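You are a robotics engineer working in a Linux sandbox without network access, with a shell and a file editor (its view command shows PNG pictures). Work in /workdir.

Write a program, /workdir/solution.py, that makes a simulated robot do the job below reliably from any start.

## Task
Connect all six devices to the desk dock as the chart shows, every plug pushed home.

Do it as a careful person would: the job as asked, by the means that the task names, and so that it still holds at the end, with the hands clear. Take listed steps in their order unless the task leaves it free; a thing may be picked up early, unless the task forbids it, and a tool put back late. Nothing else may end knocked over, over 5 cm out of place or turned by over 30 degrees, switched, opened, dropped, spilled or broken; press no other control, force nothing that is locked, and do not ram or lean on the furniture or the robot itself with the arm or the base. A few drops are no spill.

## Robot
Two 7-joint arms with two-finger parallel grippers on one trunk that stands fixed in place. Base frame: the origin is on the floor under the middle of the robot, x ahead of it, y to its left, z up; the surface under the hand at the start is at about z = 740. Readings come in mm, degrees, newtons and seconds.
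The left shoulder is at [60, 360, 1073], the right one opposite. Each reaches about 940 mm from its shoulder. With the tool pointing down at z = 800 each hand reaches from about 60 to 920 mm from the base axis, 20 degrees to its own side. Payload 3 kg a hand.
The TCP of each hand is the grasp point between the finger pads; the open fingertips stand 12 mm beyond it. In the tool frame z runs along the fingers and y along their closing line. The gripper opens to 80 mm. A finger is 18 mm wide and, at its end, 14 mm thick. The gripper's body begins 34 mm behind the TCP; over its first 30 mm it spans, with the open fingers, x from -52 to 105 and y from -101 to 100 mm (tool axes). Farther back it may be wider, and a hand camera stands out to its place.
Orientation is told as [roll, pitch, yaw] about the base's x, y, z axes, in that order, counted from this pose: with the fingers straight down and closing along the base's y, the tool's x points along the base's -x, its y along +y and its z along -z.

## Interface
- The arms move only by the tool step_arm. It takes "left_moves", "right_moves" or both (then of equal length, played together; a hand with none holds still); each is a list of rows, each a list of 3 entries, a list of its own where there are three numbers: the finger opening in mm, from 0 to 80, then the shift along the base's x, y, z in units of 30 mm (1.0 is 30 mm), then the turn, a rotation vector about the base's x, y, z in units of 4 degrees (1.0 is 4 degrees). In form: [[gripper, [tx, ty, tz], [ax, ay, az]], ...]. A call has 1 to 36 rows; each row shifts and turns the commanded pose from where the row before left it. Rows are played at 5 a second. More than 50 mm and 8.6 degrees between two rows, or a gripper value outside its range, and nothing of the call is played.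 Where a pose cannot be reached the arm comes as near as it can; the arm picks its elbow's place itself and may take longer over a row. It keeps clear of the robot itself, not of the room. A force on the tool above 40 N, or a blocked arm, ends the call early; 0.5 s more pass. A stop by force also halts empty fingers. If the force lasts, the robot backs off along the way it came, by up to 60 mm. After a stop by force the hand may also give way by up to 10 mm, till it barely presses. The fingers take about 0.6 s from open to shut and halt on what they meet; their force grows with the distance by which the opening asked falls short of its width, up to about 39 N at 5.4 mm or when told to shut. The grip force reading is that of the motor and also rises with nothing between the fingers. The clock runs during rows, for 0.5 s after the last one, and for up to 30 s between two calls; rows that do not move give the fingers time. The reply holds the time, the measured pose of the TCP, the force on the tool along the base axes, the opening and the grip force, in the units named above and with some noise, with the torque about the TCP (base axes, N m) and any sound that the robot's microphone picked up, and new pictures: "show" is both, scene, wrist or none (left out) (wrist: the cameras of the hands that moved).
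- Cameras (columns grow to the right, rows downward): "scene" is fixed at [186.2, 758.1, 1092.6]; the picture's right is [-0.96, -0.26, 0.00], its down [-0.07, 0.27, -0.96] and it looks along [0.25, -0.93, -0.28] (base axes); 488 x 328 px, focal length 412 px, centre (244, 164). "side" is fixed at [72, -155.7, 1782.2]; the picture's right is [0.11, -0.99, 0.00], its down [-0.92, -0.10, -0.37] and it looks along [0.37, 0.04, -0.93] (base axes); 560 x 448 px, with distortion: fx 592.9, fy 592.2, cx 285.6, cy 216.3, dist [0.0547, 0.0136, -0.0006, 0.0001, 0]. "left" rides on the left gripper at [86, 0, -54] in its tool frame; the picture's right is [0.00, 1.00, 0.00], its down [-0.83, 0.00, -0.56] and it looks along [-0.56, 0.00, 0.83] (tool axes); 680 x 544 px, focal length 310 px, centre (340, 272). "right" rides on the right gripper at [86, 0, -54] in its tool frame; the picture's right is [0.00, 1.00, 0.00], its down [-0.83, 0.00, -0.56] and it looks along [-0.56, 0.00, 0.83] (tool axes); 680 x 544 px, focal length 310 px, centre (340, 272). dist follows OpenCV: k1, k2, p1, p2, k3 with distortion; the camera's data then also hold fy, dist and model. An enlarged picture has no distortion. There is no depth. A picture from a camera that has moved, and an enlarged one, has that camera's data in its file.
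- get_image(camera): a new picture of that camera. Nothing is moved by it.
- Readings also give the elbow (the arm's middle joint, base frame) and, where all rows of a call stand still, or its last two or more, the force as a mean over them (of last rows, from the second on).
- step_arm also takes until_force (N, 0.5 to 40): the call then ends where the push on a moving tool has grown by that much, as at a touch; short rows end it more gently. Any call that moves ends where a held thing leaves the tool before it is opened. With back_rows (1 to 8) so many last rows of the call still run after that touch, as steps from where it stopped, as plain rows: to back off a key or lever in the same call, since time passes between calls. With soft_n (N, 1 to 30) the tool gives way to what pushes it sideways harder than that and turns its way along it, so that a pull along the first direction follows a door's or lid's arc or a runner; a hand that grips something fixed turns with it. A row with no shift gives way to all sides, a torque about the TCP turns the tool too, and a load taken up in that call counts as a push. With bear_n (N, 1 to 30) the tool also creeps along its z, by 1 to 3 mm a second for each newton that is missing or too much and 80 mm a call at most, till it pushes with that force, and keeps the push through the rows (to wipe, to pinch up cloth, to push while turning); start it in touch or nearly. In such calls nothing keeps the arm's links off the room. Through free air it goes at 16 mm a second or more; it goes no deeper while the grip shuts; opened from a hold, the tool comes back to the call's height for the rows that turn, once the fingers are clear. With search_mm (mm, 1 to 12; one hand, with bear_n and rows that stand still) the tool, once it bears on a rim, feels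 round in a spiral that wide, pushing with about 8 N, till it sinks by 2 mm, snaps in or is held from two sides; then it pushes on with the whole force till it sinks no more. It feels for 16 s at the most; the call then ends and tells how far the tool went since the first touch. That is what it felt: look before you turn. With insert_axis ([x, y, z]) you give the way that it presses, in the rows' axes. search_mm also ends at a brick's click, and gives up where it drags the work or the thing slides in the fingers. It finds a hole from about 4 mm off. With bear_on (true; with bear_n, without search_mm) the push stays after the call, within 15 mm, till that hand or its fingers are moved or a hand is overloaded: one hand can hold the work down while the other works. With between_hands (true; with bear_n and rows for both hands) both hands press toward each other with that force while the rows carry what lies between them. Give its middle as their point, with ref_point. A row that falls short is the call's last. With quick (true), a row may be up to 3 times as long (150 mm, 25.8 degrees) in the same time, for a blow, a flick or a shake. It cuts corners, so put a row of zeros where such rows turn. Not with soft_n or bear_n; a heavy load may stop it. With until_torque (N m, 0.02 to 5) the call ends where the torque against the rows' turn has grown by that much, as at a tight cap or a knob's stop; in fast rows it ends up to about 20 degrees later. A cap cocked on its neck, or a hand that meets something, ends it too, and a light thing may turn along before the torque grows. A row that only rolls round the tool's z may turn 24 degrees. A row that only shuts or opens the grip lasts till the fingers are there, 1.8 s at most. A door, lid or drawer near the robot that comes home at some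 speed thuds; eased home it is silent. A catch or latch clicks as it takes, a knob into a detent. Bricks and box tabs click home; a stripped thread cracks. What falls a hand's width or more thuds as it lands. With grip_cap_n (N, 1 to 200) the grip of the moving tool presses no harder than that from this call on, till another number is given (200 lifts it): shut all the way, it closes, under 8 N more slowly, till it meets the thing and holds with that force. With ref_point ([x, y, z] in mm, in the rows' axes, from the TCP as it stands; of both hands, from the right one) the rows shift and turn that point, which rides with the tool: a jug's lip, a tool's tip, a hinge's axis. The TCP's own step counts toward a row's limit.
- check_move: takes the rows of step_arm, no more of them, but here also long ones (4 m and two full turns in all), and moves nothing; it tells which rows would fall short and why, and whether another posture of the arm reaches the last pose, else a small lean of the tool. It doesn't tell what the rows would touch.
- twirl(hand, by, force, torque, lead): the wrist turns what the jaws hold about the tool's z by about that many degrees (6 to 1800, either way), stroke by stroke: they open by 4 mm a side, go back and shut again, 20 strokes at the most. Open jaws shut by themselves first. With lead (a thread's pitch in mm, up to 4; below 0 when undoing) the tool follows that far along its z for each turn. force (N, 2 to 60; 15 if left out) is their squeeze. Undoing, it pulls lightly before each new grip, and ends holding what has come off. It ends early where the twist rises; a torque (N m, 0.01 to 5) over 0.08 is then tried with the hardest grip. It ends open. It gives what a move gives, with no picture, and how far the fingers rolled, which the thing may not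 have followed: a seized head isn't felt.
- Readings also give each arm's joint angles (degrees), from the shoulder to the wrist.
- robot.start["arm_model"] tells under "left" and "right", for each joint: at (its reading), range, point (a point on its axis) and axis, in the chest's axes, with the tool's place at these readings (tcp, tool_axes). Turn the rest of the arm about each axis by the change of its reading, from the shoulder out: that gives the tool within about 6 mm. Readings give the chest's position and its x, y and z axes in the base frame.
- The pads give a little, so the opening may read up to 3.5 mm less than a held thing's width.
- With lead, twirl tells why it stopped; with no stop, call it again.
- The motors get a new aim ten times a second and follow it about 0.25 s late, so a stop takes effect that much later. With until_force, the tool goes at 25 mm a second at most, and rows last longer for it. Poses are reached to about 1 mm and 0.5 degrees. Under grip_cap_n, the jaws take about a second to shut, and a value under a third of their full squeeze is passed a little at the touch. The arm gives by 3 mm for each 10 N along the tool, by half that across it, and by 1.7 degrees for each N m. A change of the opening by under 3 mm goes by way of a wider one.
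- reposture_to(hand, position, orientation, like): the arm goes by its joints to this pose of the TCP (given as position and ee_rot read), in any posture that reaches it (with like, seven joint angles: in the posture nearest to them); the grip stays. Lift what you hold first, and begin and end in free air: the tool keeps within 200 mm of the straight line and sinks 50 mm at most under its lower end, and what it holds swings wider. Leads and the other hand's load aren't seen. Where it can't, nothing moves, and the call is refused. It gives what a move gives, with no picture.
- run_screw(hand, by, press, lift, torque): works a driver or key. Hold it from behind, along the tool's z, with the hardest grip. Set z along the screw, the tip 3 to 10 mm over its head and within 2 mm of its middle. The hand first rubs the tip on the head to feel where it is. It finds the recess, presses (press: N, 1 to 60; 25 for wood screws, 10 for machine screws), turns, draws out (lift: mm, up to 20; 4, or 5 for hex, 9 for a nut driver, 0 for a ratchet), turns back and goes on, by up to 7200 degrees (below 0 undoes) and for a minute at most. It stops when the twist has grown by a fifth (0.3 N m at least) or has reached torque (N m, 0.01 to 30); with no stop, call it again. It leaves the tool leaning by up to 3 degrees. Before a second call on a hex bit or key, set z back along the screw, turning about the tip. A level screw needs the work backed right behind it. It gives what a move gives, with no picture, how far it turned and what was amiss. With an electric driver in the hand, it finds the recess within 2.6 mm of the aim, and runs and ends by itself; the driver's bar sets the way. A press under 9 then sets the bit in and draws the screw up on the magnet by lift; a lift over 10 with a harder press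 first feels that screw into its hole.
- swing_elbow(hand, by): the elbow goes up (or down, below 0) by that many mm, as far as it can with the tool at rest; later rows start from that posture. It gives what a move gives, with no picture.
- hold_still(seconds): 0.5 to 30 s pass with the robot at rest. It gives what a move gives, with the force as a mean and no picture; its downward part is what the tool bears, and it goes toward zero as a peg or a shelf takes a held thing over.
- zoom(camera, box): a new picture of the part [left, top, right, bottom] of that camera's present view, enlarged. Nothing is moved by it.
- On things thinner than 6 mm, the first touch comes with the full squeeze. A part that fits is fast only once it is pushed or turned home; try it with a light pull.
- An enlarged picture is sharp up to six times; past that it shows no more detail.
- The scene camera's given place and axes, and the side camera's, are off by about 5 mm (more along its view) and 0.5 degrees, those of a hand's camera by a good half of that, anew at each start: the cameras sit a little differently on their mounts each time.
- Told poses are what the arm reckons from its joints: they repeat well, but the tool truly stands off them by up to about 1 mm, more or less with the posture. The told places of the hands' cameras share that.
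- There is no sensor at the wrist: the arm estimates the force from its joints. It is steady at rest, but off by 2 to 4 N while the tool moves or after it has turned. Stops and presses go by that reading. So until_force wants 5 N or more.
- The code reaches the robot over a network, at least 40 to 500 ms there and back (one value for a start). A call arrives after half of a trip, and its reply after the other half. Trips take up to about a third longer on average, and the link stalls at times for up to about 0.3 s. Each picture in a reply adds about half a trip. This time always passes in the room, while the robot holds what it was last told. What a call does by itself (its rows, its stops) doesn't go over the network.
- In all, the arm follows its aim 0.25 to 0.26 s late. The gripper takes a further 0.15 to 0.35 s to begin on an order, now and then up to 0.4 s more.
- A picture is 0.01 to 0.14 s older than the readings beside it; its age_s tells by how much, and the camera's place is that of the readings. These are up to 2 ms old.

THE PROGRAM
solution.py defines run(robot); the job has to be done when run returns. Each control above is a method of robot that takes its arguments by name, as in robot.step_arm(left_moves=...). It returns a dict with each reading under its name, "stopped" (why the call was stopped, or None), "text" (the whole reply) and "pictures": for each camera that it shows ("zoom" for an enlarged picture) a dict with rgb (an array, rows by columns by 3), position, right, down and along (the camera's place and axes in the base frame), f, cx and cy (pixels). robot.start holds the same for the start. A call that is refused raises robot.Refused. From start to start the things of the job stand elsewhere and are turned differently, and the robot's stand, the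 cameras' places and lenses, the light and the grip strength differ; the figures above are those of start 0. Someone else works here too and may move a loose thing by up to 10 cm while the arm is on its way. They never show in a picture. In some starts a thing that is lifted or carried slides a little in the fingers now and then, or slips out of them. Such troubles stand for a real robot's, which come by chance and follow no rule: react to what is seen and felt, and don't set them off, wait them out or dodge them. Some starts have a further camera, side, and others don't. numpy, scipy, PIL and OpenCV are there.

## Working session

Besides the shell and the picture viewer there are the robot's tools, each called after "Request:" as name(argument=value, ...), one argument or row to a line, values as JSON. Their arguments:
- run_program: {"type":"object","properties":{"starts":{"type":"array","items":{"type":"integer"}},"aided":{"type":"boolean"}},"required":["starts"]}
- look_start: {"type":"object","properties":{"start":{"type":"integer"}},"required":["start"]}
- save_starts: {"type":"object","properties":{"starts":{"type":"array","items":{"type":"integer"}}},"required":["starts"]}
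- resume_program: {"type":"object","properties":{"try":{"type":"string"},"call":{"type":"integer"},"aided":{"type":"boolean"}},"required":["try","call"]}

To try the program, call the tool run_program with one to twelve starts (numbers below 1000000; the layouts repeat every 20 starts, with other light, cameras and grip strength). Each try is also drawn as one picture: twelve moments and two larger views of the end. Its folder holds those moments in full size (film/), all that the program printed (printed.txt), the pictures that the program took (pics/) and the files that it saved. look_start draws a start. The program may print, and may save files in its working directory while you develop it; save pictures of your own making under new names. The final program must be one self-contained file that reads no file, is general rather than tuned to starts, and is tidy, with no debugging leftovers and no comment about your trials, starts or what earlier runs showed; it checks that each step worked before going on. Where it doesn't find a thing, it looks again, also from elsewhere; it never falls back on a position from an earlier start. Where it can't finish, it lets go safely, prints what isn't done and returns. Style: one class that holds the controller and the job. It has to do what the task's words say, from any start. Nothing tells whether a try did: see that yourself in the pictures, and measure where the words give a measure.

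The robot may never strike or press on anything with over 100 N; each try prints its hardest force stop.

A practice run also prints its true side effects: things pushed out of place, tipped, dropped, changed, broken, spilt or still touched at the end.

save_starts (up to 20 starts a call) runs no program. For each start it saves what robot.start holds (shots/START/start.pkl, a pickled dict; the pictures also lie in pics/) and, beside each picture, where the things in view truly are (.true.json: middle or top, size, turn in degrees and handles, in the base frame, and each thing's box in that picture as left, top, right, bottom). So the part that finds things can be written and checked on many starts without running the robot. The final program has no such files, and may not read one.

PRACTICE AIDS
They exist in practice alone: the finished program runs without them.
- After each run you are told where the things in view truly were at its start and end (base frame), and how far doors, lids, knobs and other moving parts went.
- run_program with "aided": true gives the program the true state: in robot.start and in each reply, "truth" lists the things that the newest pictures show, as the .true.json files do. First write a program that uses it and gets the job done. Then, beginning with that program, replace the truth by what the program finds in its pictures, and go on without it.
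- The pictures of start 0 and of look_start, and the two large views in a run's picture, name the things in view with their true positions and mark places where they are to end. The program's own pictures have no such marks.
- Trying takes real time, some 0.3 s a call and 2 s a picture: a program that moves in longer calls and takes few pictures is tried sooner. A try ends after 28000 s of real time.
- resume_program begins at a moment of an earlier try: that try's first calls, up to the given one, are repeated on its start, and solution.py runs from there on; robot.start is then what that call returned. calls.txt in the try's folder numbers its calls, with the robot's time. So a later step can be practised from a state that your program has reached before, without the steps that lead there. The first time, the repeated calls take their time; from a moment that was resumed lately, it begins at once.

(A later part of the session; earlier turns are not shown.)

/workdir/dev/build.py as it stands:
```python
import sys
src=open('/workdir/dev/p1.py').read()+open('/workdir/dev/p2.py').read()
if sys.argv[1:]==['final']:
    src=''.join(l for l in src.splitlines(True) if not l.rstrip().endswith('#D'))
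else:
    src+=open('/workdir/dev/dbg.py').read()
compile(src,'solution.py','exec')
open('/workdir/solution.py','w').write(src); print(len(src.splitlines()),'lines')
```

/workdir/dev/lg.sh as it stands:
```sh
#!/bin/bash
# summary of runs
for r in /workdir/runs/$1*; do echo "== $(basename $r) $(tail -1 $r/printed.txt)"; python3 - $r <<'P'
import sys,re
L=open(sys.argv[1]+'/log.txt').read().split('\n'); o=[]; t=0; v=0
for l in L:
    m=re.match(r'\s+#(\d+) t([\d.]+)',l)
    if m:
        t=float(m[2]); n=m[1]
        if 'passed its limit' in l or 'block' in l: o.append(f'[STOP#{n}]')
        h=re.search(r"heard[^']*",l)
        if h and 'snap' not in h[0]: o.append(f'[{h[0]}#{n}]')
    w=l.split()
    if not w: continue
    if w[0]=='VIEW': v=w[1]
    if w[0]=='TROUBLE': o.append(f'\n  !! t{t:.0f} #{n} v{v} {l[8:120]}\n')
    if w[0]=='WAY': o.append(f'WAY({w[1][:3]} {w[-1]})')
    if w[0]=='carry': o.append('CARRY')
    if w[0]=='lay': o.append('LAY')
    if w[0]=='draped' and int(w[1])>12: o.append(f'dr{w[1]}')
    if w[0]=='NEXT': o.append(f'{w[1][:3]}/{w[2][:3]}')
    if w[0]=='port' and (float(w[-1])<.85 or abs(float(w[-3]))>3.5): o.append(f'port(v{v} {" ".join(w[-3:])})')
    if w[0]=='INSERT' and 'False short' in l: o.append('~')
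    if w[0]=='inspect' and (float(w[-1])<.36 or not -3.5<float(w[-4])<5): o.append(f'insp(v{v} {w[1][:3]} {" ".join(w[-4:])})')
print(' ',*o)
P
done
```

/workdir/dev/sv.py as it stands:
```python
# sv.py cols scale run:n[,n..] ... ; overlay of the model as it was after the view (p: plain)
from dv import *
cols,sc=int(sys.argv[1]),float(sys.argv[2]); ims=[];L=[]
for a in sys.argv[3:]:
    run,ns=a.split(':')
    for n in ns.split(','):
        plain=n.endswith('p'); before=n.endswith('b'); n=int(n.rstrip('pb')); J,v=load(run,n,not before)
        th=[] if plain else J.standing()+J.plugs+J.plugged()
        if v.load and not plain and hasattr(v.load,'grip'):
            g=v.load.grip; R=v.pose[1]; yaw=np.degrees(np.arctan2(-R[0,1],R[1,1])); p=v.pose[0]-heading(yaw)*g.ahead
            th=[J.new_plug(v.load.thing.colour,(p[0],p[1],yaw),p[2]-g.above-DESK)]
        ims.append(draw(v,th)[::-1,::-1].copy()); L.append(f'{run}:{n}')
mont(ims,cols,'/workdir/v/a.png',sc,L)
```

```bash
cd /workdir; bash dev/lg.sh 021; grep -n "pick\|gripped\|sighted black\|^port\|INSERT\|TROUBLE\|VIEW" runs/021_start61/log.txt | sed -E 's/namespace|np.float64|np\.//g' | cut -c1-170 | awk '/sighted black/{f=1} f' | head -60
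```

```text
== 021_start61 t 878.8 views 57 calls 217
  blu/doc 
  !! t494 #9 v0 the fingers did not close on the blue plug alone
 blu/doc blu/dri bla/doc 
  !! t638 #87 v24 the black plug is not to be seen
 bla/doc dr30 ~ ~ 
  !! t686 #104 v26 the black plug does not enter the port of the dock
 LAY bla/doc ~ ~ ~ ~ bla/doc ~ ~ ~ ~
136:sighted black [447.5 -58.  114.5] -> [448.4 -58.5 103.5] 0.43
139:VIEW 19 #78 cpu 15
143:VIEW 20 #80 cpu 15
145:sighted black [448.4 -58.5 103.5] -> [447.5 -51.9 109.5] 0.46
148:VIEW 21 #82 cpu 17
152:VIEW 22 #84 cpu 18
154:sighted black [447.5 -51.9 109.5] -> [447.3 -52.8 110. ] 0.47
157:VIEW 23 #86 cpu 20
161:VIEW 24 #88 cpu 20
163:sighted black [447.3 -52.8 110. ] -> [458.6 -83.3 -65. ] 0.49
164:TROUBLE the black plug is not to be seen
168:VIEW 25 #90 cpu 22
170:sighted black [458.6 -83.3 -65. ] -> [457.1 -77.  -64.5] 0.66
171:pick black (lean=14, ahead=-20, above=(9.920845775708967), width=12, opening=26, crossed=True_) [ 0. -0.  0.]
178:gripped -0.3 ahead -20.1 high 1.9 [5.5, 1.3, 3.9]
185:VIEW 26 #100 cpu 23
186:port black dock 0.0 0.8 0.98
189:INSERT black dock snap False short [ 8.6  0.2 -0.1] [-1.6, -0.1, 0.2] True None
191:INSERT black dock snap False short [ 8.1  3.1 -5.4] [-9.4, 5.6, 1.6] False None
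193:TROUBLE the black plug does not enter the port of the dock
204:VIEW 27 #111 cpu 23
206:sighted black [489.7  77.7   0. ] -> [495.7  75.9  -3.5] 0.67
207:pick black (lean=14, ahead=-28, above=(9.920845775708967), width=12, opening=26, crossed=False_) [ 0. -0.  0.]
213:gripped -0.3 ahead -28.1 high -0.2 [0.3, 0.2, 0.5]
219:VIEW 28 #119 cpu 25
220:port black dock -0.2 0.8 0.99
223:INSERT black dock snap False short [ 3.9  0.3 -0.4] [-3.7, -0.7, 0.4] True None
225:INSERT black dock snap False short [ 3.7  0.4 -0.4] [-11.6, 1.3, 2.4] False None
227:INSERT black dock snap False short [ 3.6  0.5 -0.4] [-18.4, 2.1, 3.3] False None
229:INSERT black dock snap False short [ 3.4  0.7 -0.1] [-27.0, 3.9, 4.5] False None
234:VIEW 29 #128 cpu 25
238:VIEW 30 #130 cpu 25
242:VIEW 31 #132 cpu 27
244:sighted black [547.   23.6 -11. ] -> [548.4  27.6  -3.5] 0.59
245:pick black (lean=28, ahead=-24, above=(10.920615179380142), width=12, opening=17.0, crossed=False_) [ 0. -0.  0.]
251:gripped -0.5 ahead -24.6 high 0.4 [-0.6, -0.5, 0.5]
257:VIEW 32 #140 cpu 28
258:port black dock 0.2 0.7 1.0
262:INSERT black dock snap True short [-1.3 -0.1  0.2] [-8.9, 1.3, 1.2] False snap
267:VIEW 33 #147 cpu 28
271:VIEW 34 #149 cpu 29
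275:VIEW 35 #151 cpu 29
279:VIEW 36 #153 cpu 29
283:VIEW 37 #155 cpu 29
291:VIEW 38 #160 cpu 29
295:VIEW 39 #162 cpu 30
303:VIEW 40 #167 cpu 30
311:VIEW 41 #172 cpu 30
313:pick red (lean=14, ahead=-20, above=(9.920845775708967), width=12, opening=21.0, crossed=False_) [0. 0. 0.]
319:gripped -0.5 ahead -20.1 high -0.5 [1.1, -1.0, -1.0]
321:INSERT red dock snap False short [ 2.7 -0.2 -0.4] [-1.2, 0.4, 0.4] True None
323:INSERT red dock snap False short [ 2.6 -0.2 -0.5] [-11.5, 0.0, 2.4] False None
325:INSERT red dock snap False short [ 2.6 -0.2 -0.5] [-17.9, -2.2, 2.9] False None
327:INSERT red dock snap False short [ 2.4  0.1 -0.8] [-27.2, -3.0, 4.8] False None
332:VIEW 42 #184 cpu 31
336:VIEW 43 #186 cpu 31
340:VIEW 44 #188 cpu 31
344:VIEW 45 #190 cpu 31
348:VIEW 46 #192 cpu 32
352:VIEW 47 #194 cpu 32
```

```bash
cd /workdir/dev; python sv.py 3 .8 021_61:20,25,26p,28p,29p,31; grep "^inspect" ../runs/021_start61/log.txt | head -20
```

```text
inspect yellow router 0.9 0.3 0 0.68
inspect blue drive 0.9 0.6 0 0.76
inspect blue dock 0.5 0.0 0 0.7
inspect yellow dock 0.4 0.3 0 0.64
inspect white dock -0.9 0.9 1 0.67
inspect red dock -1.7 -0.8 -2 0.4
inspect green dock -1.1 -1.2 -3 0.52
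inspect green speaker -0.4 0.3 1 0.77
inspect red microphone -1.9 -1.6 -4 0.41
inspect white projector -0.4 -0.4 0 0.67
inspect yellow router 0.4 0.0 -1 0.67
inspect blue drive 0.4 0.5 0 0.78
inspect black dock 0.2 1.2 3 0.37
inspect blue dock 0.3 0.4 0 0.7
inspect yellow dock -0.4 0.5 -2 0.63
inspect white dock -1.2 1.0 0 0.76
inspect red dock -2.8 -0.6 -2 0.4
inspect red dock -3.0 -0.6 -2 0.39
inspect green dock -1.1 -0.4 -2 0.52
inspect green speaker 0.0 -0.3 0 0.77
```

View /workdir/v/a.png

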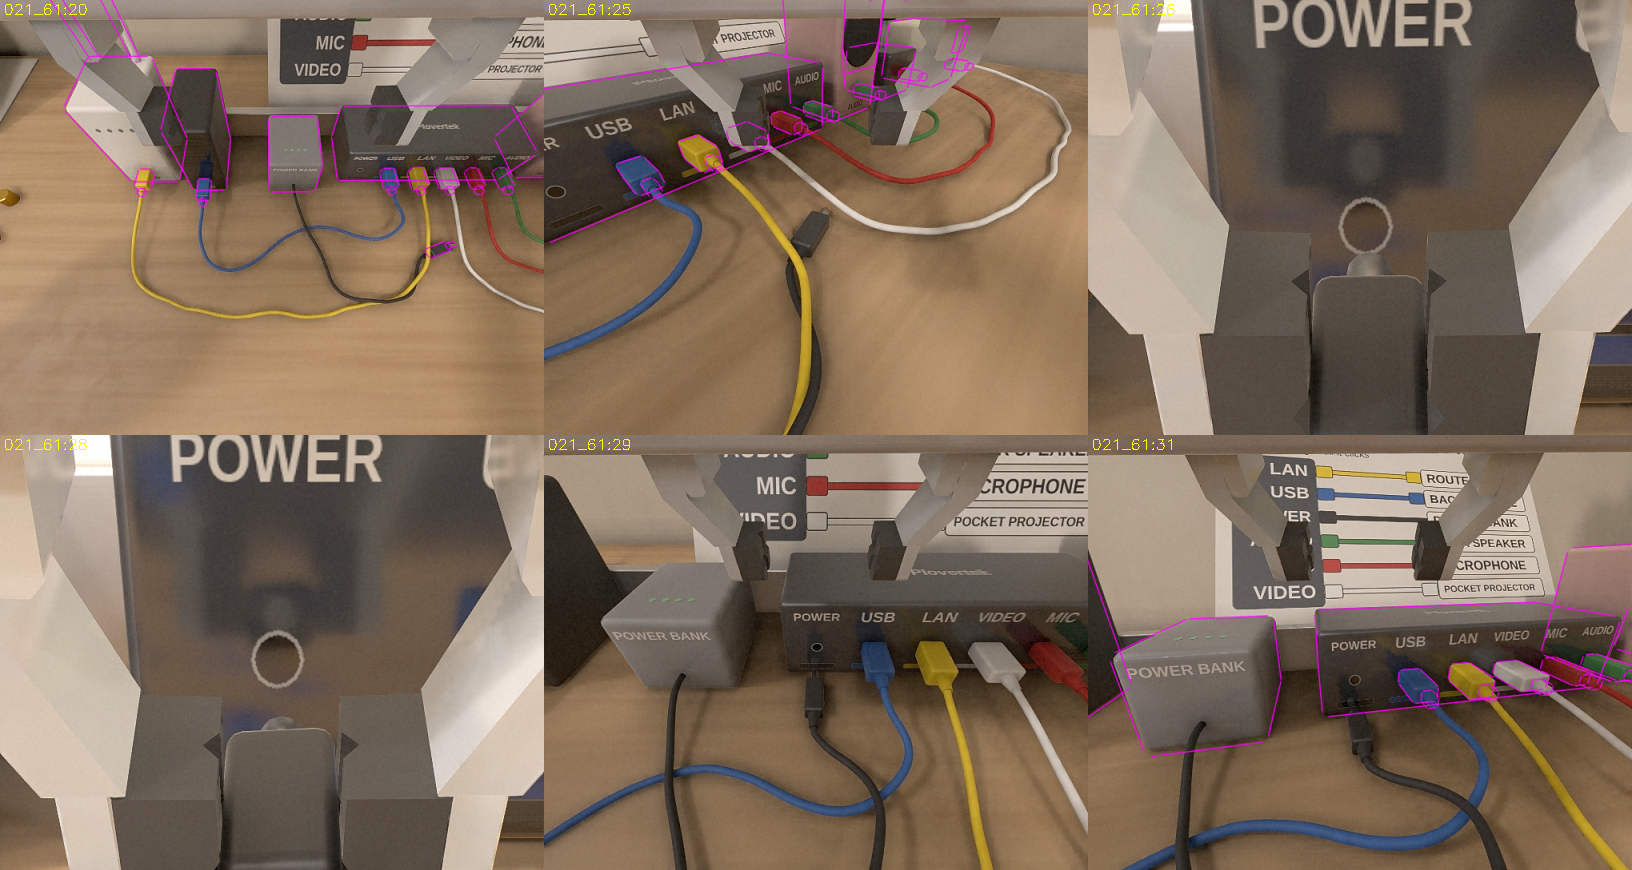

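```bash
cd /workdir; python dev/build.py; cp solution.py dev/sol_022.py
```

```text
1240 lines
```

Request:
run_program(
  starts=[81,96,85,91,72,86,89,97,93,88,83,74],
)

```text
start 81: the program ran to its end; ended at 523 s after 334 calls; force stops 1, the hardest at 40 N; side effects: none; picture: runs/022_start81/film.png
truly, at the start (base frame, mm): yellow lead middle [307.0, 144.0, 742.0]; yellow plug middle [443.0, -34.0, 747.0], turned -86.0 degrees; yellow plug middle [421.0, 336.0, 747.0], turned -87.0 degrees; blue lead middle [430.0, 151.0, 742.0]; blue plug middle [511.0, 38.0, 745.0], turned -83.0 degrees; blue plug middle [483.0, 267.0, 745.0], turned -83.0 degrees; black lead middle [388.0, 102.0, 744.0]; black plug middle [415.0, 36.0, 746.0], turned -98.0 degrees; green lead middle [418.0, -257.0, 743.0]; green plug middle [477.0, -202.0, 745.0], turned -82.0 degrees; green plug middle [490.0, -294.0, 745.0], turned -82.0 degrees; red lead middle [392.0, -251.0, 742.0]; red plug middle [513.0, -166.0, 745.0], turned -106.0 degrees; red plug middle [449.0, -388.0, 745.0], turned -106.0 degrees; white lead middle [318.0, -281.0, 742.0]; white plug middle [410.0, -77.0, 745.0], turned -81.0 degrees
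truly, at the end (base frame, mm): yellow lead middle [414.0, 134.0, 749.0]; yellow plug middle [545.0, -41.0, 768.0], turned -90.0 degrees; yellow plug middle [545.0, 314.0, 768.0], turned -90.0 degrees; blue lead middle [459.0, 121.0, 754.0]; blue plug middle [543.0, -3.0, 768.0], turned -90.0 degrees; blue plug middle [528.0, 234.0, 768.0], turned -90.0 degrees; black lead middle [465.0, 76.0, 750.0]; black plug middle [542.0, 35.0, 767.0], turned -90.0 degrees; green lead middle [482.0, -197.0, 769.0]; green plug middle [545.0, -155.0, 768.0], turned -90.0 degrees; green plug middle [551.0, -244.0, 768.0], turned -90.0 degrees; red lead middle [456.0, -234.0, 752.0]; red plug middle [542.0, -117.0, 768.0], turned -90.0 degrees; red plug middle [552.0, -349.0, 768.0], turned -90.0 degrees; white lead middle [412.0, -263.0, 749.0]; white plug middle [543.0, -79.0, 768.0], turned -90.0 degrees
153 s: the red plug slipped out of the fingers
t 523.3 views 63 calls 334

start 96: the program ran to its end; ended at 521 s after 317 calls; force stops 0; side effects: none; picture: runs/022_start96/film.png
truly, at the start (base frame, mm): yellow lead middle [371.0, 75.0, 736.0]; yellow plug middle [499.0, -108.0, 747.0], turned -89.0 degrees; yellow plug middle [492.0, 263.0, 747.0], turned -89.0 degrees; blue lead middle [516.0, 110.0, 742.0]; blue plug middle [614.0, -2.0, 745.0], turned -87.0 degrees; blue plug middle [606.0, 229.0, 745.0], turned -88.0 degrees; black lead middle [523.0, 81.0, 746.0]; black plug middle [546.0, 12.0, 746.0], turned -103.0 degrees; green lead middle [520.0, -277.0, 743.0]; green plug middle [588.0, -233.0, 745.0], turned -92.0 degrees; green plug middle [584.0, -325.0, 745.0], turned -92.0 degrees; red lead middle [453.0, -277.0, 742.0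]; red plug middle [546.0, -162.0, 745.0], turned -90.0 degrees; red plug middle [545.0, -393.0, 745.0], turned -90.0 degrees; white lead middle [455.0, -317.0, 742.0]; white plug middle [576.0, -128.0, 745.0], turned -89.0 degrees
truly, at the end (base frame, mm): yellow lead middle [517.0, 89.0, 749.0]; yellow plug middle [645.0, -91.0, 768.0], turned -90.0 degrees; yellow plug middle [645.0, 277.0, 768.0], turned -90.0 degrees; blue lead middle [541.0, 56.0, 752.0]; blue plug middle [643.0, -53.0, 768.0], turned -90.0 degrees; blue plug middle [628.0, 169.0, 768.0], turned -90.0 degrees; black lead middle [571.0, 40.0, 751.0]; black plug middle [643.0, -15.0, 768.0], turned -90.0 degrees; green lead middle [582.0, -255.0, 763.0]; green plug middle [645.0, -205.0, 768.0], turned -90.0 degrees; green plug middle [650.0, -304.0, 768.0], turned -91.0 degrees; red lead middle [555.0, -283.0, 752.0]; red plug middle [642.0, -167.0, 768.0], turned -90.0 degrees; red plug middle [652.0, -396.0, 768.0], turned -90.0 degrees; white lead middle [511.0, -310.0, 749.0]; white plug middle [643.0, -129.0, 768.0], turned -90.0 degrees
t 520.5 views 62 calls 317

start 85: the program ran to its end; ended at 596 s after 323 calls; force stops 3, the hardest at 40 N; side effects: none; picture: runs/022_start85/film.png
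truly, at the start (base frame, mm): yellow lead middle [410.0, 133.0, 743.0]; yellow plug middle [527.0, -58.0, 747.0], turned -93.0 degrees; yellow plug middle [543.0, 313.0, 747.0], turned -93.0 degrees; blue lead middle [333.0, 75.0, 742.0]; blue plug middle [397.0, -60.0, 745.0], turned -104.0 degrees; blue plug middle [452.0, 164.0, 745.0], turned -104.0 degrees; black lead middle [503.0, 96.0, 744.0]; black plug middle [538.0, 35.0, 745.0], turned -90.0 degrees; green lead middle [431.0, -208.0, 746.0]; green plug middle [502.0, -169.0, 746.0], turned -96.0 degrees; green plug middle [491.0, -264.0, 746.0], turned -99.0 degrees; red lead middle [388.0, -233.0, 743.0]; red plug middle [468.0, -109.0, 745.0], turned -83.0 degrees; red plug middle [493.0, -334.0, 746.0], turned -82.0 degrees; white lead middle [467.0, -318.0, 742.0]; white plug middle [551.0, -110.0, 745.0], turned -81.0 degrees
truly, at the end (base frame, mm): yellow lead middle [477.0, 152.0, 749.0]; yellow plug middle [595.0, -41.0, 768.0], turned -90.0 degrees; yellow plug middle [595.0, 310.0, 768.0], turned -90.0 degrees; blue lead middle [490.0, 105.0, 752.0]; blue plug middle [593.0, -3.0, 768.0], turned -90.0 degrees; blue plug middle [578.0, 218.0, 768.0], turned -90.0 degrees; black lead middle [524.0, 85.0, 751.0]; black plug middle [593.0, 35.0, 768.0], turned -90.0 degrees; green lead middle [531.0, -197.0, 762.0]; green plug middle [596.0, -155.0, 768.0], turned -90.0 degrees; green plug middle [601.0, -240.0, 768.0], turned -89.0 degrees; red lead middle [505.0, -229.0, 754.0]; red plug middle [592.0, -117.0, 768.0], turned -90.0 degrees; red plug middle [602.0, -347.0, 768.0], turned -90.0 degrees; white lead middle [472.0, -289.0, 750.0]; white plug middle [593.0, -79.0, 768.0],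 turned -90.0 degrees
t 596.1 views 60 calls 323

start 91: the program ran to its end; ended at 895 s after 447 calls; force stops 4, the hardest at 46 N; side effects: none; picture: runs/022_start91/film.png
truly, at the start (base frame, mm): yellow lead middle [351.0, 149.0, 742.0]; yellow plug middle [480.0, -35.0, 747.0], turned -89.0 degrees; yellow plug middle [474.0, 336.0, 747.0], turned -89.0 degrees; blue lead middle [380.0, 112.0, 742.0]; blue plug middle [476.0, -3.0, 745.0], turned -91.0 degrees; blue plug middle [475.0, 228.0, 745.0], turned -89.0 degrees; black lead middle [405.0, 113.0, 744.0]; black plug middle [431.0, 46.0, 745.0], turned -99.0 degrees; green lead middle [421.0, -199.0, 743.0]; green plug middle [490.0, -157.0, 745.0], turned -94.0 degrees; green plug middle [484.0, -249.0, 745.0], turned -94.0 degrees; red lead middle [350.0, -238.0, 742.0]; red plug middle [413.0, -103.0, 745.0], turned -76.0 degrees; red plug middle [467.0, -328.0, 745.0], turned -76.0 degrees; white lead middle [339.0, -292.0, 743.0]; white plug middle [496.0, -115.0, 745.0], turned -98.0 degrees
truly, at the end (base frame, mm): yellow lead middle [423.0, 126.0, 748.0]; yellow plug middle [545.0, -67.0, 768.0], turned -90.0 degrees; yellow plug middle [545.0, 321.0, 768.0], turned -90.0 degrees; blue lead middle [452.0, 82.0, 749.0]; blue plug middle [538.0, -24.0, 756.0], turned -94.0 degrees; blue plug middle [528.0, 206.0, 768.0], turned -90.0 degrees; black lead middle [509.0, 2.0, 773.0]; black plug middle [543.0, 10.0, 768.0], turned -90.0 degrees; green lead middle [481.0, -222.0, 763.0]; green plug middle [545.0, -180.0, 768.0], turned -90.0 degrees; green plug middle [550.0, -263.0, 768.0], turned -90.0 degrees; red lead middle [451.0, -249.0, 752.0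]; red plug middle [542.0, -142.0, 768.0], turned -90.0 degrees; red plug middle [552.0, -357.0, 768.0], turned -90.0 degrees; white lead middle [409.0, -305.0, 750.0]; white plug middle [543.0, -104.0, 768.0], turned -90.0 degrees
300 s: the fingers did not close on the blue plug alone
533 s: the left hand was stopped: stopped in row 2 (left hand): the force on the tool passed its limit at 46 N (the readings are from after the stop); the commanded pose is now the measured one
558 s: the fingers did not close on the yellow plug alone
583 s: the yellow port of the dock is not where it was
745 s: the fingers did not close on the blue plug alone
The blue plug in the dock is not clearly seen.
t 894.8 views 92 calls 447

start 72: the program ran to its end; ended at 473 s after 311 calls; force stops 0; side effects: none; picture: runs/022_start72/film.png
truly, at the start (base frame, mm): yellow lead middle [295.0, 174.0, 742.0]; yellow plug middle [381.0, -33.0, 747.0], turned -101.0 degrees; yellow plug middle [455.0, 331.0, 747.0], turned -102.0 degrees; blue lead middle [393.0, 113.0, 742.0]; blue plug middle [488.0, -3.0, 745.0], turned -90.0 degrees; blue plug middle [488.0, 228.0, 745.0], turned -90.0 degrees; black lead middle [424.0, 100.0, 744.0]; black plug middle [458.0, 38.0, 745.0], turned -92.0 degrees; green lead middle [399.0, -225.0, 745.0]; green plug middle [471.0, -192.0, 745.0], turned -99.0 degrees; green plug middle [460.0, -273.0, 745.0], turned -93.0 degrees; red lead middle [406.0, -246.0, 744.0]; red plug middle [487.0, -132.0, 745.0], turned -93.0 degrees; red plug middle [509.0, -360.0, 745.0], turned -90.0 degrees; white lead middle [308.0, -290.0, 742.0]; white plug middle [414.0, -93.0, 745.0], turned -85.0 degrees
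truly, at the end (base frame, mm): yellow lead middle [418.0, 149.0, 748.0]; yellow plug middle [545.0, -36.0, 768.0], turned -90.0 degrees; yellow plug middle [545.0, 338.0, 768.0], turned -90.0 degrees; blue lead middle [441.0, 113.0, 753.0]; blue plug middle [543.0, 2.0, 768.0], turned -90.0 degrees; blue plug middle [528.0, 228.0, 768.0], turned -90.0 degrees; black lead middle [472.0, 87.0, 751.0]; black plug middle [543.0, 40.0, 768.0], turned -90.0 degrees; green lead middle [482.0, -192.0, 761.0]; green plug middle [546.0, -150.0, 768.0], turned -90.0 degrees; green plug middle [551.0, -233.0, 768.0], turned -90.0 degrees; red lead middle [468.0, -231.0, 755.0]; red plug middle [537.0, -61.0, 745.0], turned -52.0 degrees; red plug middle [552.0, -353.0, 768.0], turned -90.0 degrees; white lead middle [414.0, -260.0, 750.0]; white plug middle [542.0, -74.0, 768.0], turned -90.0 degrees
340 s: the red plug is out of reach of the fingers
346 s: the red plug is out of reach of the fingers
350 s: the red plug is out of reach of the fingers
378 s: the red plug is out of reach of the fingers
385 s: the red plug is out of reach of the fingers
414 s: the red plug is out of reach of the fingers
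442 s: the red plug is out of reach of the fingers
Not done: the red plug in the dock.
t 473.3 views 69 calls 311

start 86: the program ran to its end; ended at 572 s after 353 calls; force stops 0; side effects: none; picture: runs/022_start86/film.png
truly, at the start (base frame, mm): yellow lead middle [350.0, 183.0, 742.0]; yellow plug middle [480.0, 0.0, 747.0], turned -89.0 degrees; yellow plug middle [472.0, 371.0, 747.0], turned -89.0 degrees; blue lead middle [373.0, 135.0, 742.0]; blue plug middle [498.0, 52.0, 745.0], turned -73.0 degrees; blue plug middle [429.0, 273.0, 745.0], turned -73.0 degrees; black lead middle [421.0, 157.0, 744.0]; black plug middle [457.0, 97.0, 745.0], turned -89.0 degrees; green lead middle [373.0, -149.0, 743.0]; green plug middle [449.0, -123.0, 745.0], turned -106.0 degrees; green plug middle [425.0, -211.0, 745.0], turned -106.0 degrees; red lead middle [342.0, -200.0, 743.0]; red plug middle [422.0, -85.0, 746.0], turned -90.0 degrees; red plug middle [449.0, -308.0, 745.0], turned -89.0 degrees; white lead middle [357.0, -219.0, 743.0]; white plug middle [499.0, -45.0, 745.0], turned -95.0 degrees
truly, at the end (base frame, mm): yellow lead middle [416.0, 192.0, 748.0]; yellow plug middle [545.0, 15.0, 768.0], turned -90.0 degrees; yellow plug middle [545.0, 376.0, 768.0], turned -90.0 degrees; blue lead middle [440.0, 160.0, 752.0]; blue plug middle [543.0, 53.0, 768.0], turned -90.0 degrees; blue plug middle [528.0, 271.0, 768.0], turned -90.0 degrees; black lead middle [467.0, 141.0, 751.0]; black plug middle [543.0, 91.0, 768.0], turned -90.0 degrees; green lead middle [482.0, -145.0, 763.0]; green plug middle [545.0, -99.0, 768.0], turned -90.0 degrees; green plug middle [551.0, -191.0, 768.0], turned -89.0 degrees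; red lead middle [454.0, -180.0, 754.0]; red plug middle [542.0, -61.0, 768.0], turned -90.0 degrees; red plug middle [552.0, -293.0, 768.0], turned -90.0 degrees; white lead middle [430.0, -206.0, 750.0]; white plug middle [543.0, -23.0, 768.0], turned -90.0 degrees
246 s: the right hand falls short
t 572.3 views 69 calls 353

start 89: the program ran to its end; ended at 463 s after 281 calls; force stops 0; side effects: none; picture: runs/022_start89/film.png
truly, at the start (base frame, mm): yellow lead middle [297.0, 126.0, 742.0]; yellow plug middle [422.0, -60.0, 747.0], turned -90.0 degrees; yellow plug middle [422.0, 311.0, 747.0], turned -90.0 degrees; blue lead middle [346.0, 124.0, 742.0]; blue plug middle [408.0, -12.0, 745.0], turned -105.0 degrees; blue plug middle [467.0, 212.0, 745.0], turned -105.0 degrees; black lead middle [393.0, 98.0, 744.0]; black plug middle [426.0, 35.0, 745.0], turned -92.0 degrees; green lead middle [388.0, -189.0, 743.0]; green plug middle [457.0, -149.0, 745.0], turned -95.0 degrees; green plug middle [450.0, -240.0, 745.0], turned -95.0 degrees; red lead middle [347.0, -236.0, 742.0]; red plug middle [419.0, -107.0, 745.0], turned -80.0 degrees; red plug middle [458.0, -335.0, 745.0], turned -80.0 degrees; white lead middle [317.0, -237.0, 742.0]; white plug middle [489.0, -80.0, 745.0], turned -103.0 degrees
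truly, at the end (base frame, mm): yellow lead middle [416.0, 142.0, 749.0]; yellow plug middle [545.0, -37.0, 768.0], turned -90.0 degrees; yellow plug middle [545.0, 327.0, 768.0], turned -90.0 degrees; blue lead middle [440.0, 107.0, 752.0]; blue plug middle [543.0, 1.0, 768.0], turned -90.0 degrees; blue plug middle [527.0, 218.0, 768.0], turned -91.0 degrees; black lead middle [468.0, 83.0, 751.0]; black plug middle [543.0, 39.0, 768.0], turned -90.0 degrees; green lead middle [482.0, -198.0, 763.0]; green plug middle [545.0, -151.0, 768.0], turned -90.0 degrees; green plug middle [550.0, -244.0, 768.0], turned -91.0 degrees; red lead middle [456.0, -231.0, 752.0]; red plug middle [542.0, -113.0, 768.0], turned -90.0 degrees; red plug middle [552.0, -347.0, 768.0], turned -90.0 degrees; white lead middle [407.0, -265.0, 750.0]; white plug middle [543.0, -75.0, 768.0], turned -90.0 degrees
t 463.4 views 56 calls 281

start 97: the program ran to its end; ended at 458 s after 286 calls; force stops 0; side effects: none; picture: runs/022_start97/film.png
truly, at the start (base frame, mm): yellow lead middle [351.0, 148.0, 742.0]; yellow plug middle [482.0, -33.0, 747.0], turned -88.0 degrees; yellow plug middle [470.0, 338.0, 747.0], turned -88.0 degrees; blue lead middle [392.0, 108.0, 742.0]; blue plug middle [498.0, 3.0, 745.0], turned -84.0 degrees; blue plug middle [474.0, 233.0, 745.0], turned -84.0 degrees; black lead middle [448.0, 104.0, 744.0]; black plug middle [483.0, 42.0, 745.0], turned -91.0 degrees; green lead middle [372.0, -199.0, 745.0]; green plug middle [448.0, -168.0, 746.0], turned -103.0 degrees; green plug middle [425.0, -260.0, 746.0], turned -104.0 degrees; red lead middle [421.0, -243.0, 742.0]; red plug middle [505.0, -121.0, 745.0],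 turned -86.0 degrees; red plug middle [523.0, -351.0, 745.0], turned -86.0 degrees; white lead middle [360.0, -274.0, 742.0]; white plug middle [483.0, -87.0, 745.0], turned -90.0 degrees
truly, at the end (base frame, mm): yellow lead middle [412.0, 140.0, 749.0]; yellow plug middle [545.0, -34.0, 768.0], turned -90.0 degrees; yellow plug middle [545.0, 313.0, 768.0], turned -90.0 degrees; blue lead middle [438.0, 105.0, 753.0]; blue plug middle [543.0, 4.0, 768.0], turned -90.0 degrees; blue plug middle [528.0, 211.0, 768.0], turned -90.0 degrees; black lead middle [471.0, 91.0, 751.0]; black plug middle [543.0, 42.0, 768.0], turned -90.0 degrees; green lead middle [482.0, -195.0, 763.0]; green plug middle [546.0, -148.0, 768.0], turned -90.0 degrees; green plug middle [550.0, -244.0, 768.0], turned -90.0 degrees; red lead middle [457.0, -229.0, 751.0]; red plug middle [541.0, -109.0, 767.0], turned -90.0 degrees; red plug middle [552.0, -348.0, 768.0], turned -90.0 degrees; white lead middle [414.0, -261.0, 749.0]; white plug middle [543.0, -71.0, 768.0], turned -90.0 degrees
166 s: the right hand falls short
t 457.9 views 55 calls 286

start 93: the program ran to its end; ended at 557 s after 286 calls; force stops 1, the hardest at 40 N; side effects: none; picture: runs/022_start93/film.png
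truly, at the start (base frame, mm): yellow lead middle [413.0, 77.0, 742.0]; yellow plug middle [557.0, -95.0, 747.0], turned -84.0 degrees; yellow plug middle [519.0, 274.0, 747.0], turned -84.0 degrees; blue lead middle [461.0, 71.0, 742.0]; blue plug middle [551.0, -49.0, 745.0], turned -92.0 degrees; blue plug middle [560.0, 182.0, 745.0], turned -92.0 degrees; black lead middle [538.0, 56.0, 744.0]; black plug middle [571.0, -6.0, 745.0], turned -92.0 degrees; green lead middle [489.0, -242.0, 743.0]; green plug middle [569.0, -235.0, 745.0], turned -120.0 degrees; green plug middle [524.0, -314.0, 745.0], turned -120.0 degrees; red lead middle [435.0, -306.0, 743.0]; red plug middle [485.0, -168.0, 746.0], turned -71.0 degrees; red plug middle [561.0, -384.0, 745.0], turned -71.0 degrees; white lead middle [462.0, -321.0, 743.0]; white plug middle [579.0, -132.0, 745.0], turned -90.0 degrees
truly, at the end (base frame, mm): yellow lead middle [519.0, 103.0, 749.0]; yellow plug middle [645.0, -82.0, 768.0], turned -90.0 degrees; yellow plug middle [645.0, 294.0, 768.0], turned -90.0 degrees; blue lead middle [538.0, 55.0, 753.0]; blue plug middle [643.0, -44.0, 768.0], turned -90.0 degrees; blue plug middle [628.0, 160.0, 768.0], turned -90.0 degrees; black lead middle [566.0, 40.0, 751.0]; black plug middle [643.0, -6.0, 768.0], turned -90.0 degrees; green lead middle [581.0, -237.0, 763.0]; green plug middle [645.0, -196.0, 768.0], turned -90.0 degrees; green plug middle [650.0, -280.0, 768.0], turned -90.0 degrees; red lead middle [551.0, -267.0, 753.0]; red plug middle [642.0, -158.0, 768.0], turned -90.0 degrees; red plug middle [652.0, -373.0, 768.0], turned -90.0 degrees; white lead middle [528.0, -297.0, 749.0]; white plug middle [643.0, -120.0, 767.0],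 turned -90.0 degrees
t 556.4 views 57 calls 286

start 88: the program ran to its end; ended at 521 s after 283 calls; force stops 1, the hardest at 40 N; side effects: none; picture: runs/022_start88/film.png
truly, at the start (base frame, mm): yellow lead middle [273.0, 162.0, 739.0]; yellow plug middle [420.0, -6.0, 747.0], turned -83.0 degrees; yellow plug middle [374.0, 362.0, 747.0], turned -83.0 degrees; blue lead middle [347.0, 177.0, 742.0]; blue plug middle [447.0, 67.0, 745.0], turned -87.0 degrees; blue plug middle [436.0, 297.0, 745.0], turned -87.0 degrees; black lead middle [434.0, 166.0, 744.0]; black plug middle [467.0, 104.0, 745.0], turned -92.0 degrees; green lead middle [391.0, -186.0, 743.0]; green plug middle [457.0, -144.0, 745.0], turned -91.0 degrees; green plug middle [456.0, -214.0, 745.0], turned -73.0 degrees; red lead middle [389.0, -186.0, 742.0]; red plug middle [479.0, -72.0, 745.0], turned -90.0 degrees; red plug middle [486.0, -301.0, 745.0], turned -93.0 degrees; white lead middle [362.0, -209.0, 742.0]; white plug middle [498.0, -31.0, 745.0], turned -94.0 degrees
truly, at the end (base frame, mm): yellow lead middle [417.0, 190.0, 749.0]; yellow plug middle [545.0, 9.0, 768.0], turned -90.0 degrees; yellow plug middle [545.0, 377.0, 768.0], turned -90.0 degrees; blue lead middle [441.0, 159.0, 753.0]; blue plug middle [543.0, 47.0, 768.0], turned -90.0 degrees; blue plug middle [528.0, 278.0, 768.0], turned -90.0 degrees; black lead middle [465.0, 139.0, 751.0]; black plug middle [542.0, 85.0, 768.0], turned -89.0 degrees; green lead middle [481.0, -145.0, 764.0]; green plug middle [546.0, -105.0, 768.0], turned -90.0 degrees; green plug middle [551.0, -184.0, 768.0], turned -90.0 degrees; red lead middle [455.0, -183.0, 752.0];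 red plug middle [542.0, -67.0, 768.0], turned -90.0 degrees; red plug middle [552.0, -297.0, 768.0], turned -90.0 degrees; white lead middle [411.0, -207.0, 749.0]; white plug middle [543.0, -29.0, 768.0], turned -90.0 degrees
t 521.2 views 56 calls 283

start 83: the program ran to its end; ended at 493 s after 259 calls; force stops 0; side effects: none; picture: runs/022_start83/film.png
truly, at the start (base frame, mm): yellow lead middle [354.0, 84.0, 742.0]; yellow plug middle [474.0, -105.0, 747.0], turned -92.0 degrees; yellow plug middle [484.0, 266.0, 747.0], turned -92.0 degrees; blue lead middle [444.0, 63.0, 742.0]; blue plug middle [538.0, -53.0, 745.0], turned -90.0 degrees; blue plug middle [538.0, 178.0, 745.0], turned -90.0 degrees; black lead middle [494.0, 38.0, 744.0]; black plug middle [533.0, -21.0, 745.0], turned -86.0 degrees; green lead middle [471.0, -244.0, 743.0]; green plug middle [546.0, -213.0, 745.0], turned -102.0 degrees; green plug middle [527.0, -303.0, 745.0], turned -102.0 degrees; red lead middle [414.0, -271.0, 742.0]; red plug middle [515.0, -163.0, 745.0], turned -94.0 degrees; red plug middle [498.0, -393.0, 745.0], turned -94.0 degrees; white lead middle [414.0, -315.0, 742.0]; white plug middle [538.0, -129.0, 745.0], turned -90.0 degrees
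truly, at the end (base frame, mm): yellow lead middle [464.0, 79.0, 749.0]; yellow plug middle [595.0, -96.0, 768.0], turned -90.0 degrees; yellow plug middle [595.0, 259.0, 768.0], turned -90.0 degrees; blue lead middle [490.0, 50.0, 753.0]; blue plug middle [593.0, -58.0, 768.0], turned -90.0 degrees; blue plug middle [578.0, 163.0, 768.0], turned -90.0 degrees; black lead middle [518.0, 28.0, 750.0]; black plug middle [593.0, -19.0, 767.0], turned -90.0 degrees; green lead middle [533.0, -260.0, 764.0]; green plug middle [596.0, -209.0, 768.0], turned -90.0 degrees; green plug middle [601.0, -310.0, 768.0], turned -90.0 degrees; red lead middle [506.0, -290.0, 752.0]; red plug middle [592.0, -171.0, 768.0], turned -90.0 degrees; red plug middle [602.0, -406.0, 768.0], turned -90.0 degrees; white lead middle [462.0, -316.0, 749.0]; white plug middle [593.0, -133.0, 768.0], turned -90.0 degrees
t 492.5 views 53 calls 259

start 74: the program ran to its end; ended at 500 s after 274 calls; force stops 1, the hardest at 40 N; side effects: none; picture: runs/022_start74/film.png
truly, at the start (base frame, mm): yellow lead middle [350.0, 266.0, 742.0]; yellow plug middle [417.0, 53.0, 747.0], turned -107.0 degrees; yellow plug middle [523.0, 408.0, 747.0], turned -107.0 degrees; blue lead middle [403.0, 205.0, 742.0]; blue plug middle [508.0, 99.0, 745.0], turned -85.0 degrees; blue plug middle [486.0, 329.0, 745.0], turned -85.0 degrees; black lead middle [452.0, 207.0, 744.0]; black plug middle [481.0, 143.0, 745.0], turned -95.0 degrees; green lead middle [466.0, -127.0, 743.0]; green plug middle [537.0, -87.0, 745.0], turned -95.0 degrees; green plug middle [528.0, -179.0, 745.0], turned -95.0 degrees; red lead middle [412.0, -136.0, 742.0]; red plug middle [495.0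, -14.0, 745.0], turned -87.0 degrees; red plug middle [513.0, -241.0, 745.0], turned -83.0 degrees; white lead middle [411.0, -168.0, 742.0]; white plug middle [533.0, 21.0, 745.0], turned -89.0 degrees
truly, at the end (base frame, mm): yellow lead middle [466.0, 233.0, 749.0]; yellow plug middle [595.0, 52.0, 768.0], turned -90.0 degrees; yellow plug middle [595.0, 415.0, 768.0], turned -90.0 degrees; blue lead middle [492.0, 206.0, 753.0]; blue plug middle [593.0, 90.0, 768.0], turned -90.0 degrees; blue plug middle [578.0, 331.0, 768.0], turned -90.0 degrees; black lead middle [519.0, 177.0, 751.0]; black plug middle [593.0, 128.0, 768.0], turned -90.0 degrees; green lead middle [531.0, -106.0, 764.0]; green plug middle [595.0, -62.0, 768.0], turned -90.0 degrees; green plug middle [600.0, -148.0, 768.0], turned -90.0 degrees; red lead middle [504.0, -136.0, 752.0]; red plug middle [592.0, -24.0, 768.0], turned -90.0 degrees; red plug middle [602.0, -246.0, 768.0], turned -90.0 degrees; white lead middle [458.0, -162.0, 749.0]; white plug middle [593.0, 14.0, 768.0], turned -89.0 degrees
t 499.6 views 55 calls 274
```

```bash
cd /workdir; bash dev/lg.sh 022 | cut -c1-260
```

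```text
== 022_start72 t 473.3 views 69 calls 311
  CARRY bla/doc blu/doc blu/dri yel/doc yel/rou gre/doc WAY(red 4) LAY gre/spe dr17 red/doc 
  !! t340 #218 v40 the red plug is out of reach of the fingers
 red/doc 
  !! t346 #222 v42 the red plug is out of reach of the fingers
 red/doc 
  !! t350 #226 v44 the red plug is out of reach of the fingers
 red/mic red/doc 
  !! t378 #245 v48 the red plug is out of reach of the fingers
 whi/doc WAY(red 16) 
  !! t385 #249 v50 the red plug is out of reach of the fingers
 whi/pro WAY(red 15) 
  !! t414 #267 v54 the red plug is out of reach of the fingers
 red/doc 
  !! t442 #285 v58 the red plug is out of reach of the fingers

== 022_start74 t 499.6 views 55 calls 274
  [STOP#51] gre/doc gre/spe red/doc red/mic whi/doc whi/pro bla/doc blu/doc blu/dri yel/doc yel/rou
== 022_start81 t 523.3 views 63 calls 334
  [STOP#51] gre/doc WAY(red 35) 
  !! t153 #84 v21 the red plug slipped out of the fingers
 gre/spe WAY(red 35) dr28 LAY red/doc red/mic whi/doc whi/pro bla/doc WAY(blu 24) LAY ~ ~ ~ ~ ~ ~ ~ insp(v41 bla -4.7 0.3 0 0.54) insp(v43 bla -5.2 0.5 0 0.55) blu/doc blu/dri yel/doc yel/rou
== 022_start83 t 492.5 views 53 calls 259
  gre/doc gre/spe red/doc red/mic whi/doc whi/pro bla/doc blu/doc blu/dri yel/doc yel/rou
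== 022_start85 t 596.1 views 60 calls 323
  CARRY LAY [STOP#70] [STOP#71] [STOP#79] gre/doc gre/spe LAY bla/doc blu/doc dr47 blu/dri yel/doc yel/rou red/doc WAY(whi 15) LAY red/mic ~ whi/doc whi/pro
== 022_start86 t 572.3 views 69 calls 353
  CARRY CARRY gre/doc WAY(red 1) LAY gre/spe 
  !! t246 #144 v33 the right hand falls short
 bla/doc blu/doc blu/dri yel/doc yel/rou gre/spe LAY red/doc WAY(whi 6) LAY red/mic whi/doc whi/pro
== 022_start88 t 521.2 views 56 calls 283
  [STOP#30] gre/doc gre/spe dr27 red/doc red/mic whi/doc whi/pro bla/doc WAY(blu 2) LAY blu/doc blu/dri yel/doc yel/rou
== 022_start89 t 463.4 views 56 calls 281
  CARRY gre/doc gre/spe red/doc red/mic whi/doc whi/pro bla/doc blu/doc blu/dri yel/doc yel/rou
== 022_start91 t 894.8 views 92 calls 447
  [STOP#43] [STOP#44] [STOP#63] gre/doc gre/spe bla/doc blu/doc 
  !! t300 #139 v27 the fingers did not close on the blue plug alone
 red/doc dr34 red/mic whi/doc whi/pro blu/doc dr27 port(v38 0.3 0.5 0.83) blu/dri yel/doc port(v42 6.6 -2.6 0.58) [STOP#254] 
  !! t533 #254 v42 the left hand was stopped: stopped in row 2 (left hand): the force on the tool passed its limit at 46 N (the rea
 LAY yel/doc [heard: pop#261] 
  !! t558 #268 v43 the fingers did not close on the yellow plug alone
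 yel/doc dr30 port(v45 -6.6 -1.2 0.43) 
  !! t583 #281 v45 the yellow port of the dock is not where it was
 LAY yel/rou yel/doc [heard: pop#364] 
  !! t745 #365 v65 the fingers did not close on the blue plug alone
 bla/doc dr24 insp(v82 blu -14.4 1.4 -8 0.68) insp(v84 blu -14.7 1.4 -8 0.68)
== 022_start93 t 556.4 views 57 calls 286
  [STOP#15] gre/doc gre/spe LAY red/doc red/mic whi/doc whi/pro bla/doc blu/doc blu/dri yel/doc yel/rou
== 022_start96 t 520.5 views 62 calls 317
  CARRY LAY CARRY gre/doc gre/spe red/doc red/mic whi/doc whi/pro bla/doc WAY(blu 33) LAY blu/doc blu/dri yel/doc yel/rou
== 022_start97 t 457.9 views 55 calls 286
  gre/doc gre/spe LAY 
  !! t166 #96 v22 the right hand falls short
 LAY bla/doc blu/doc blu/dri yel/doc yel/rou gre/spe red/doc red/mic whi/doc whi/pro
```

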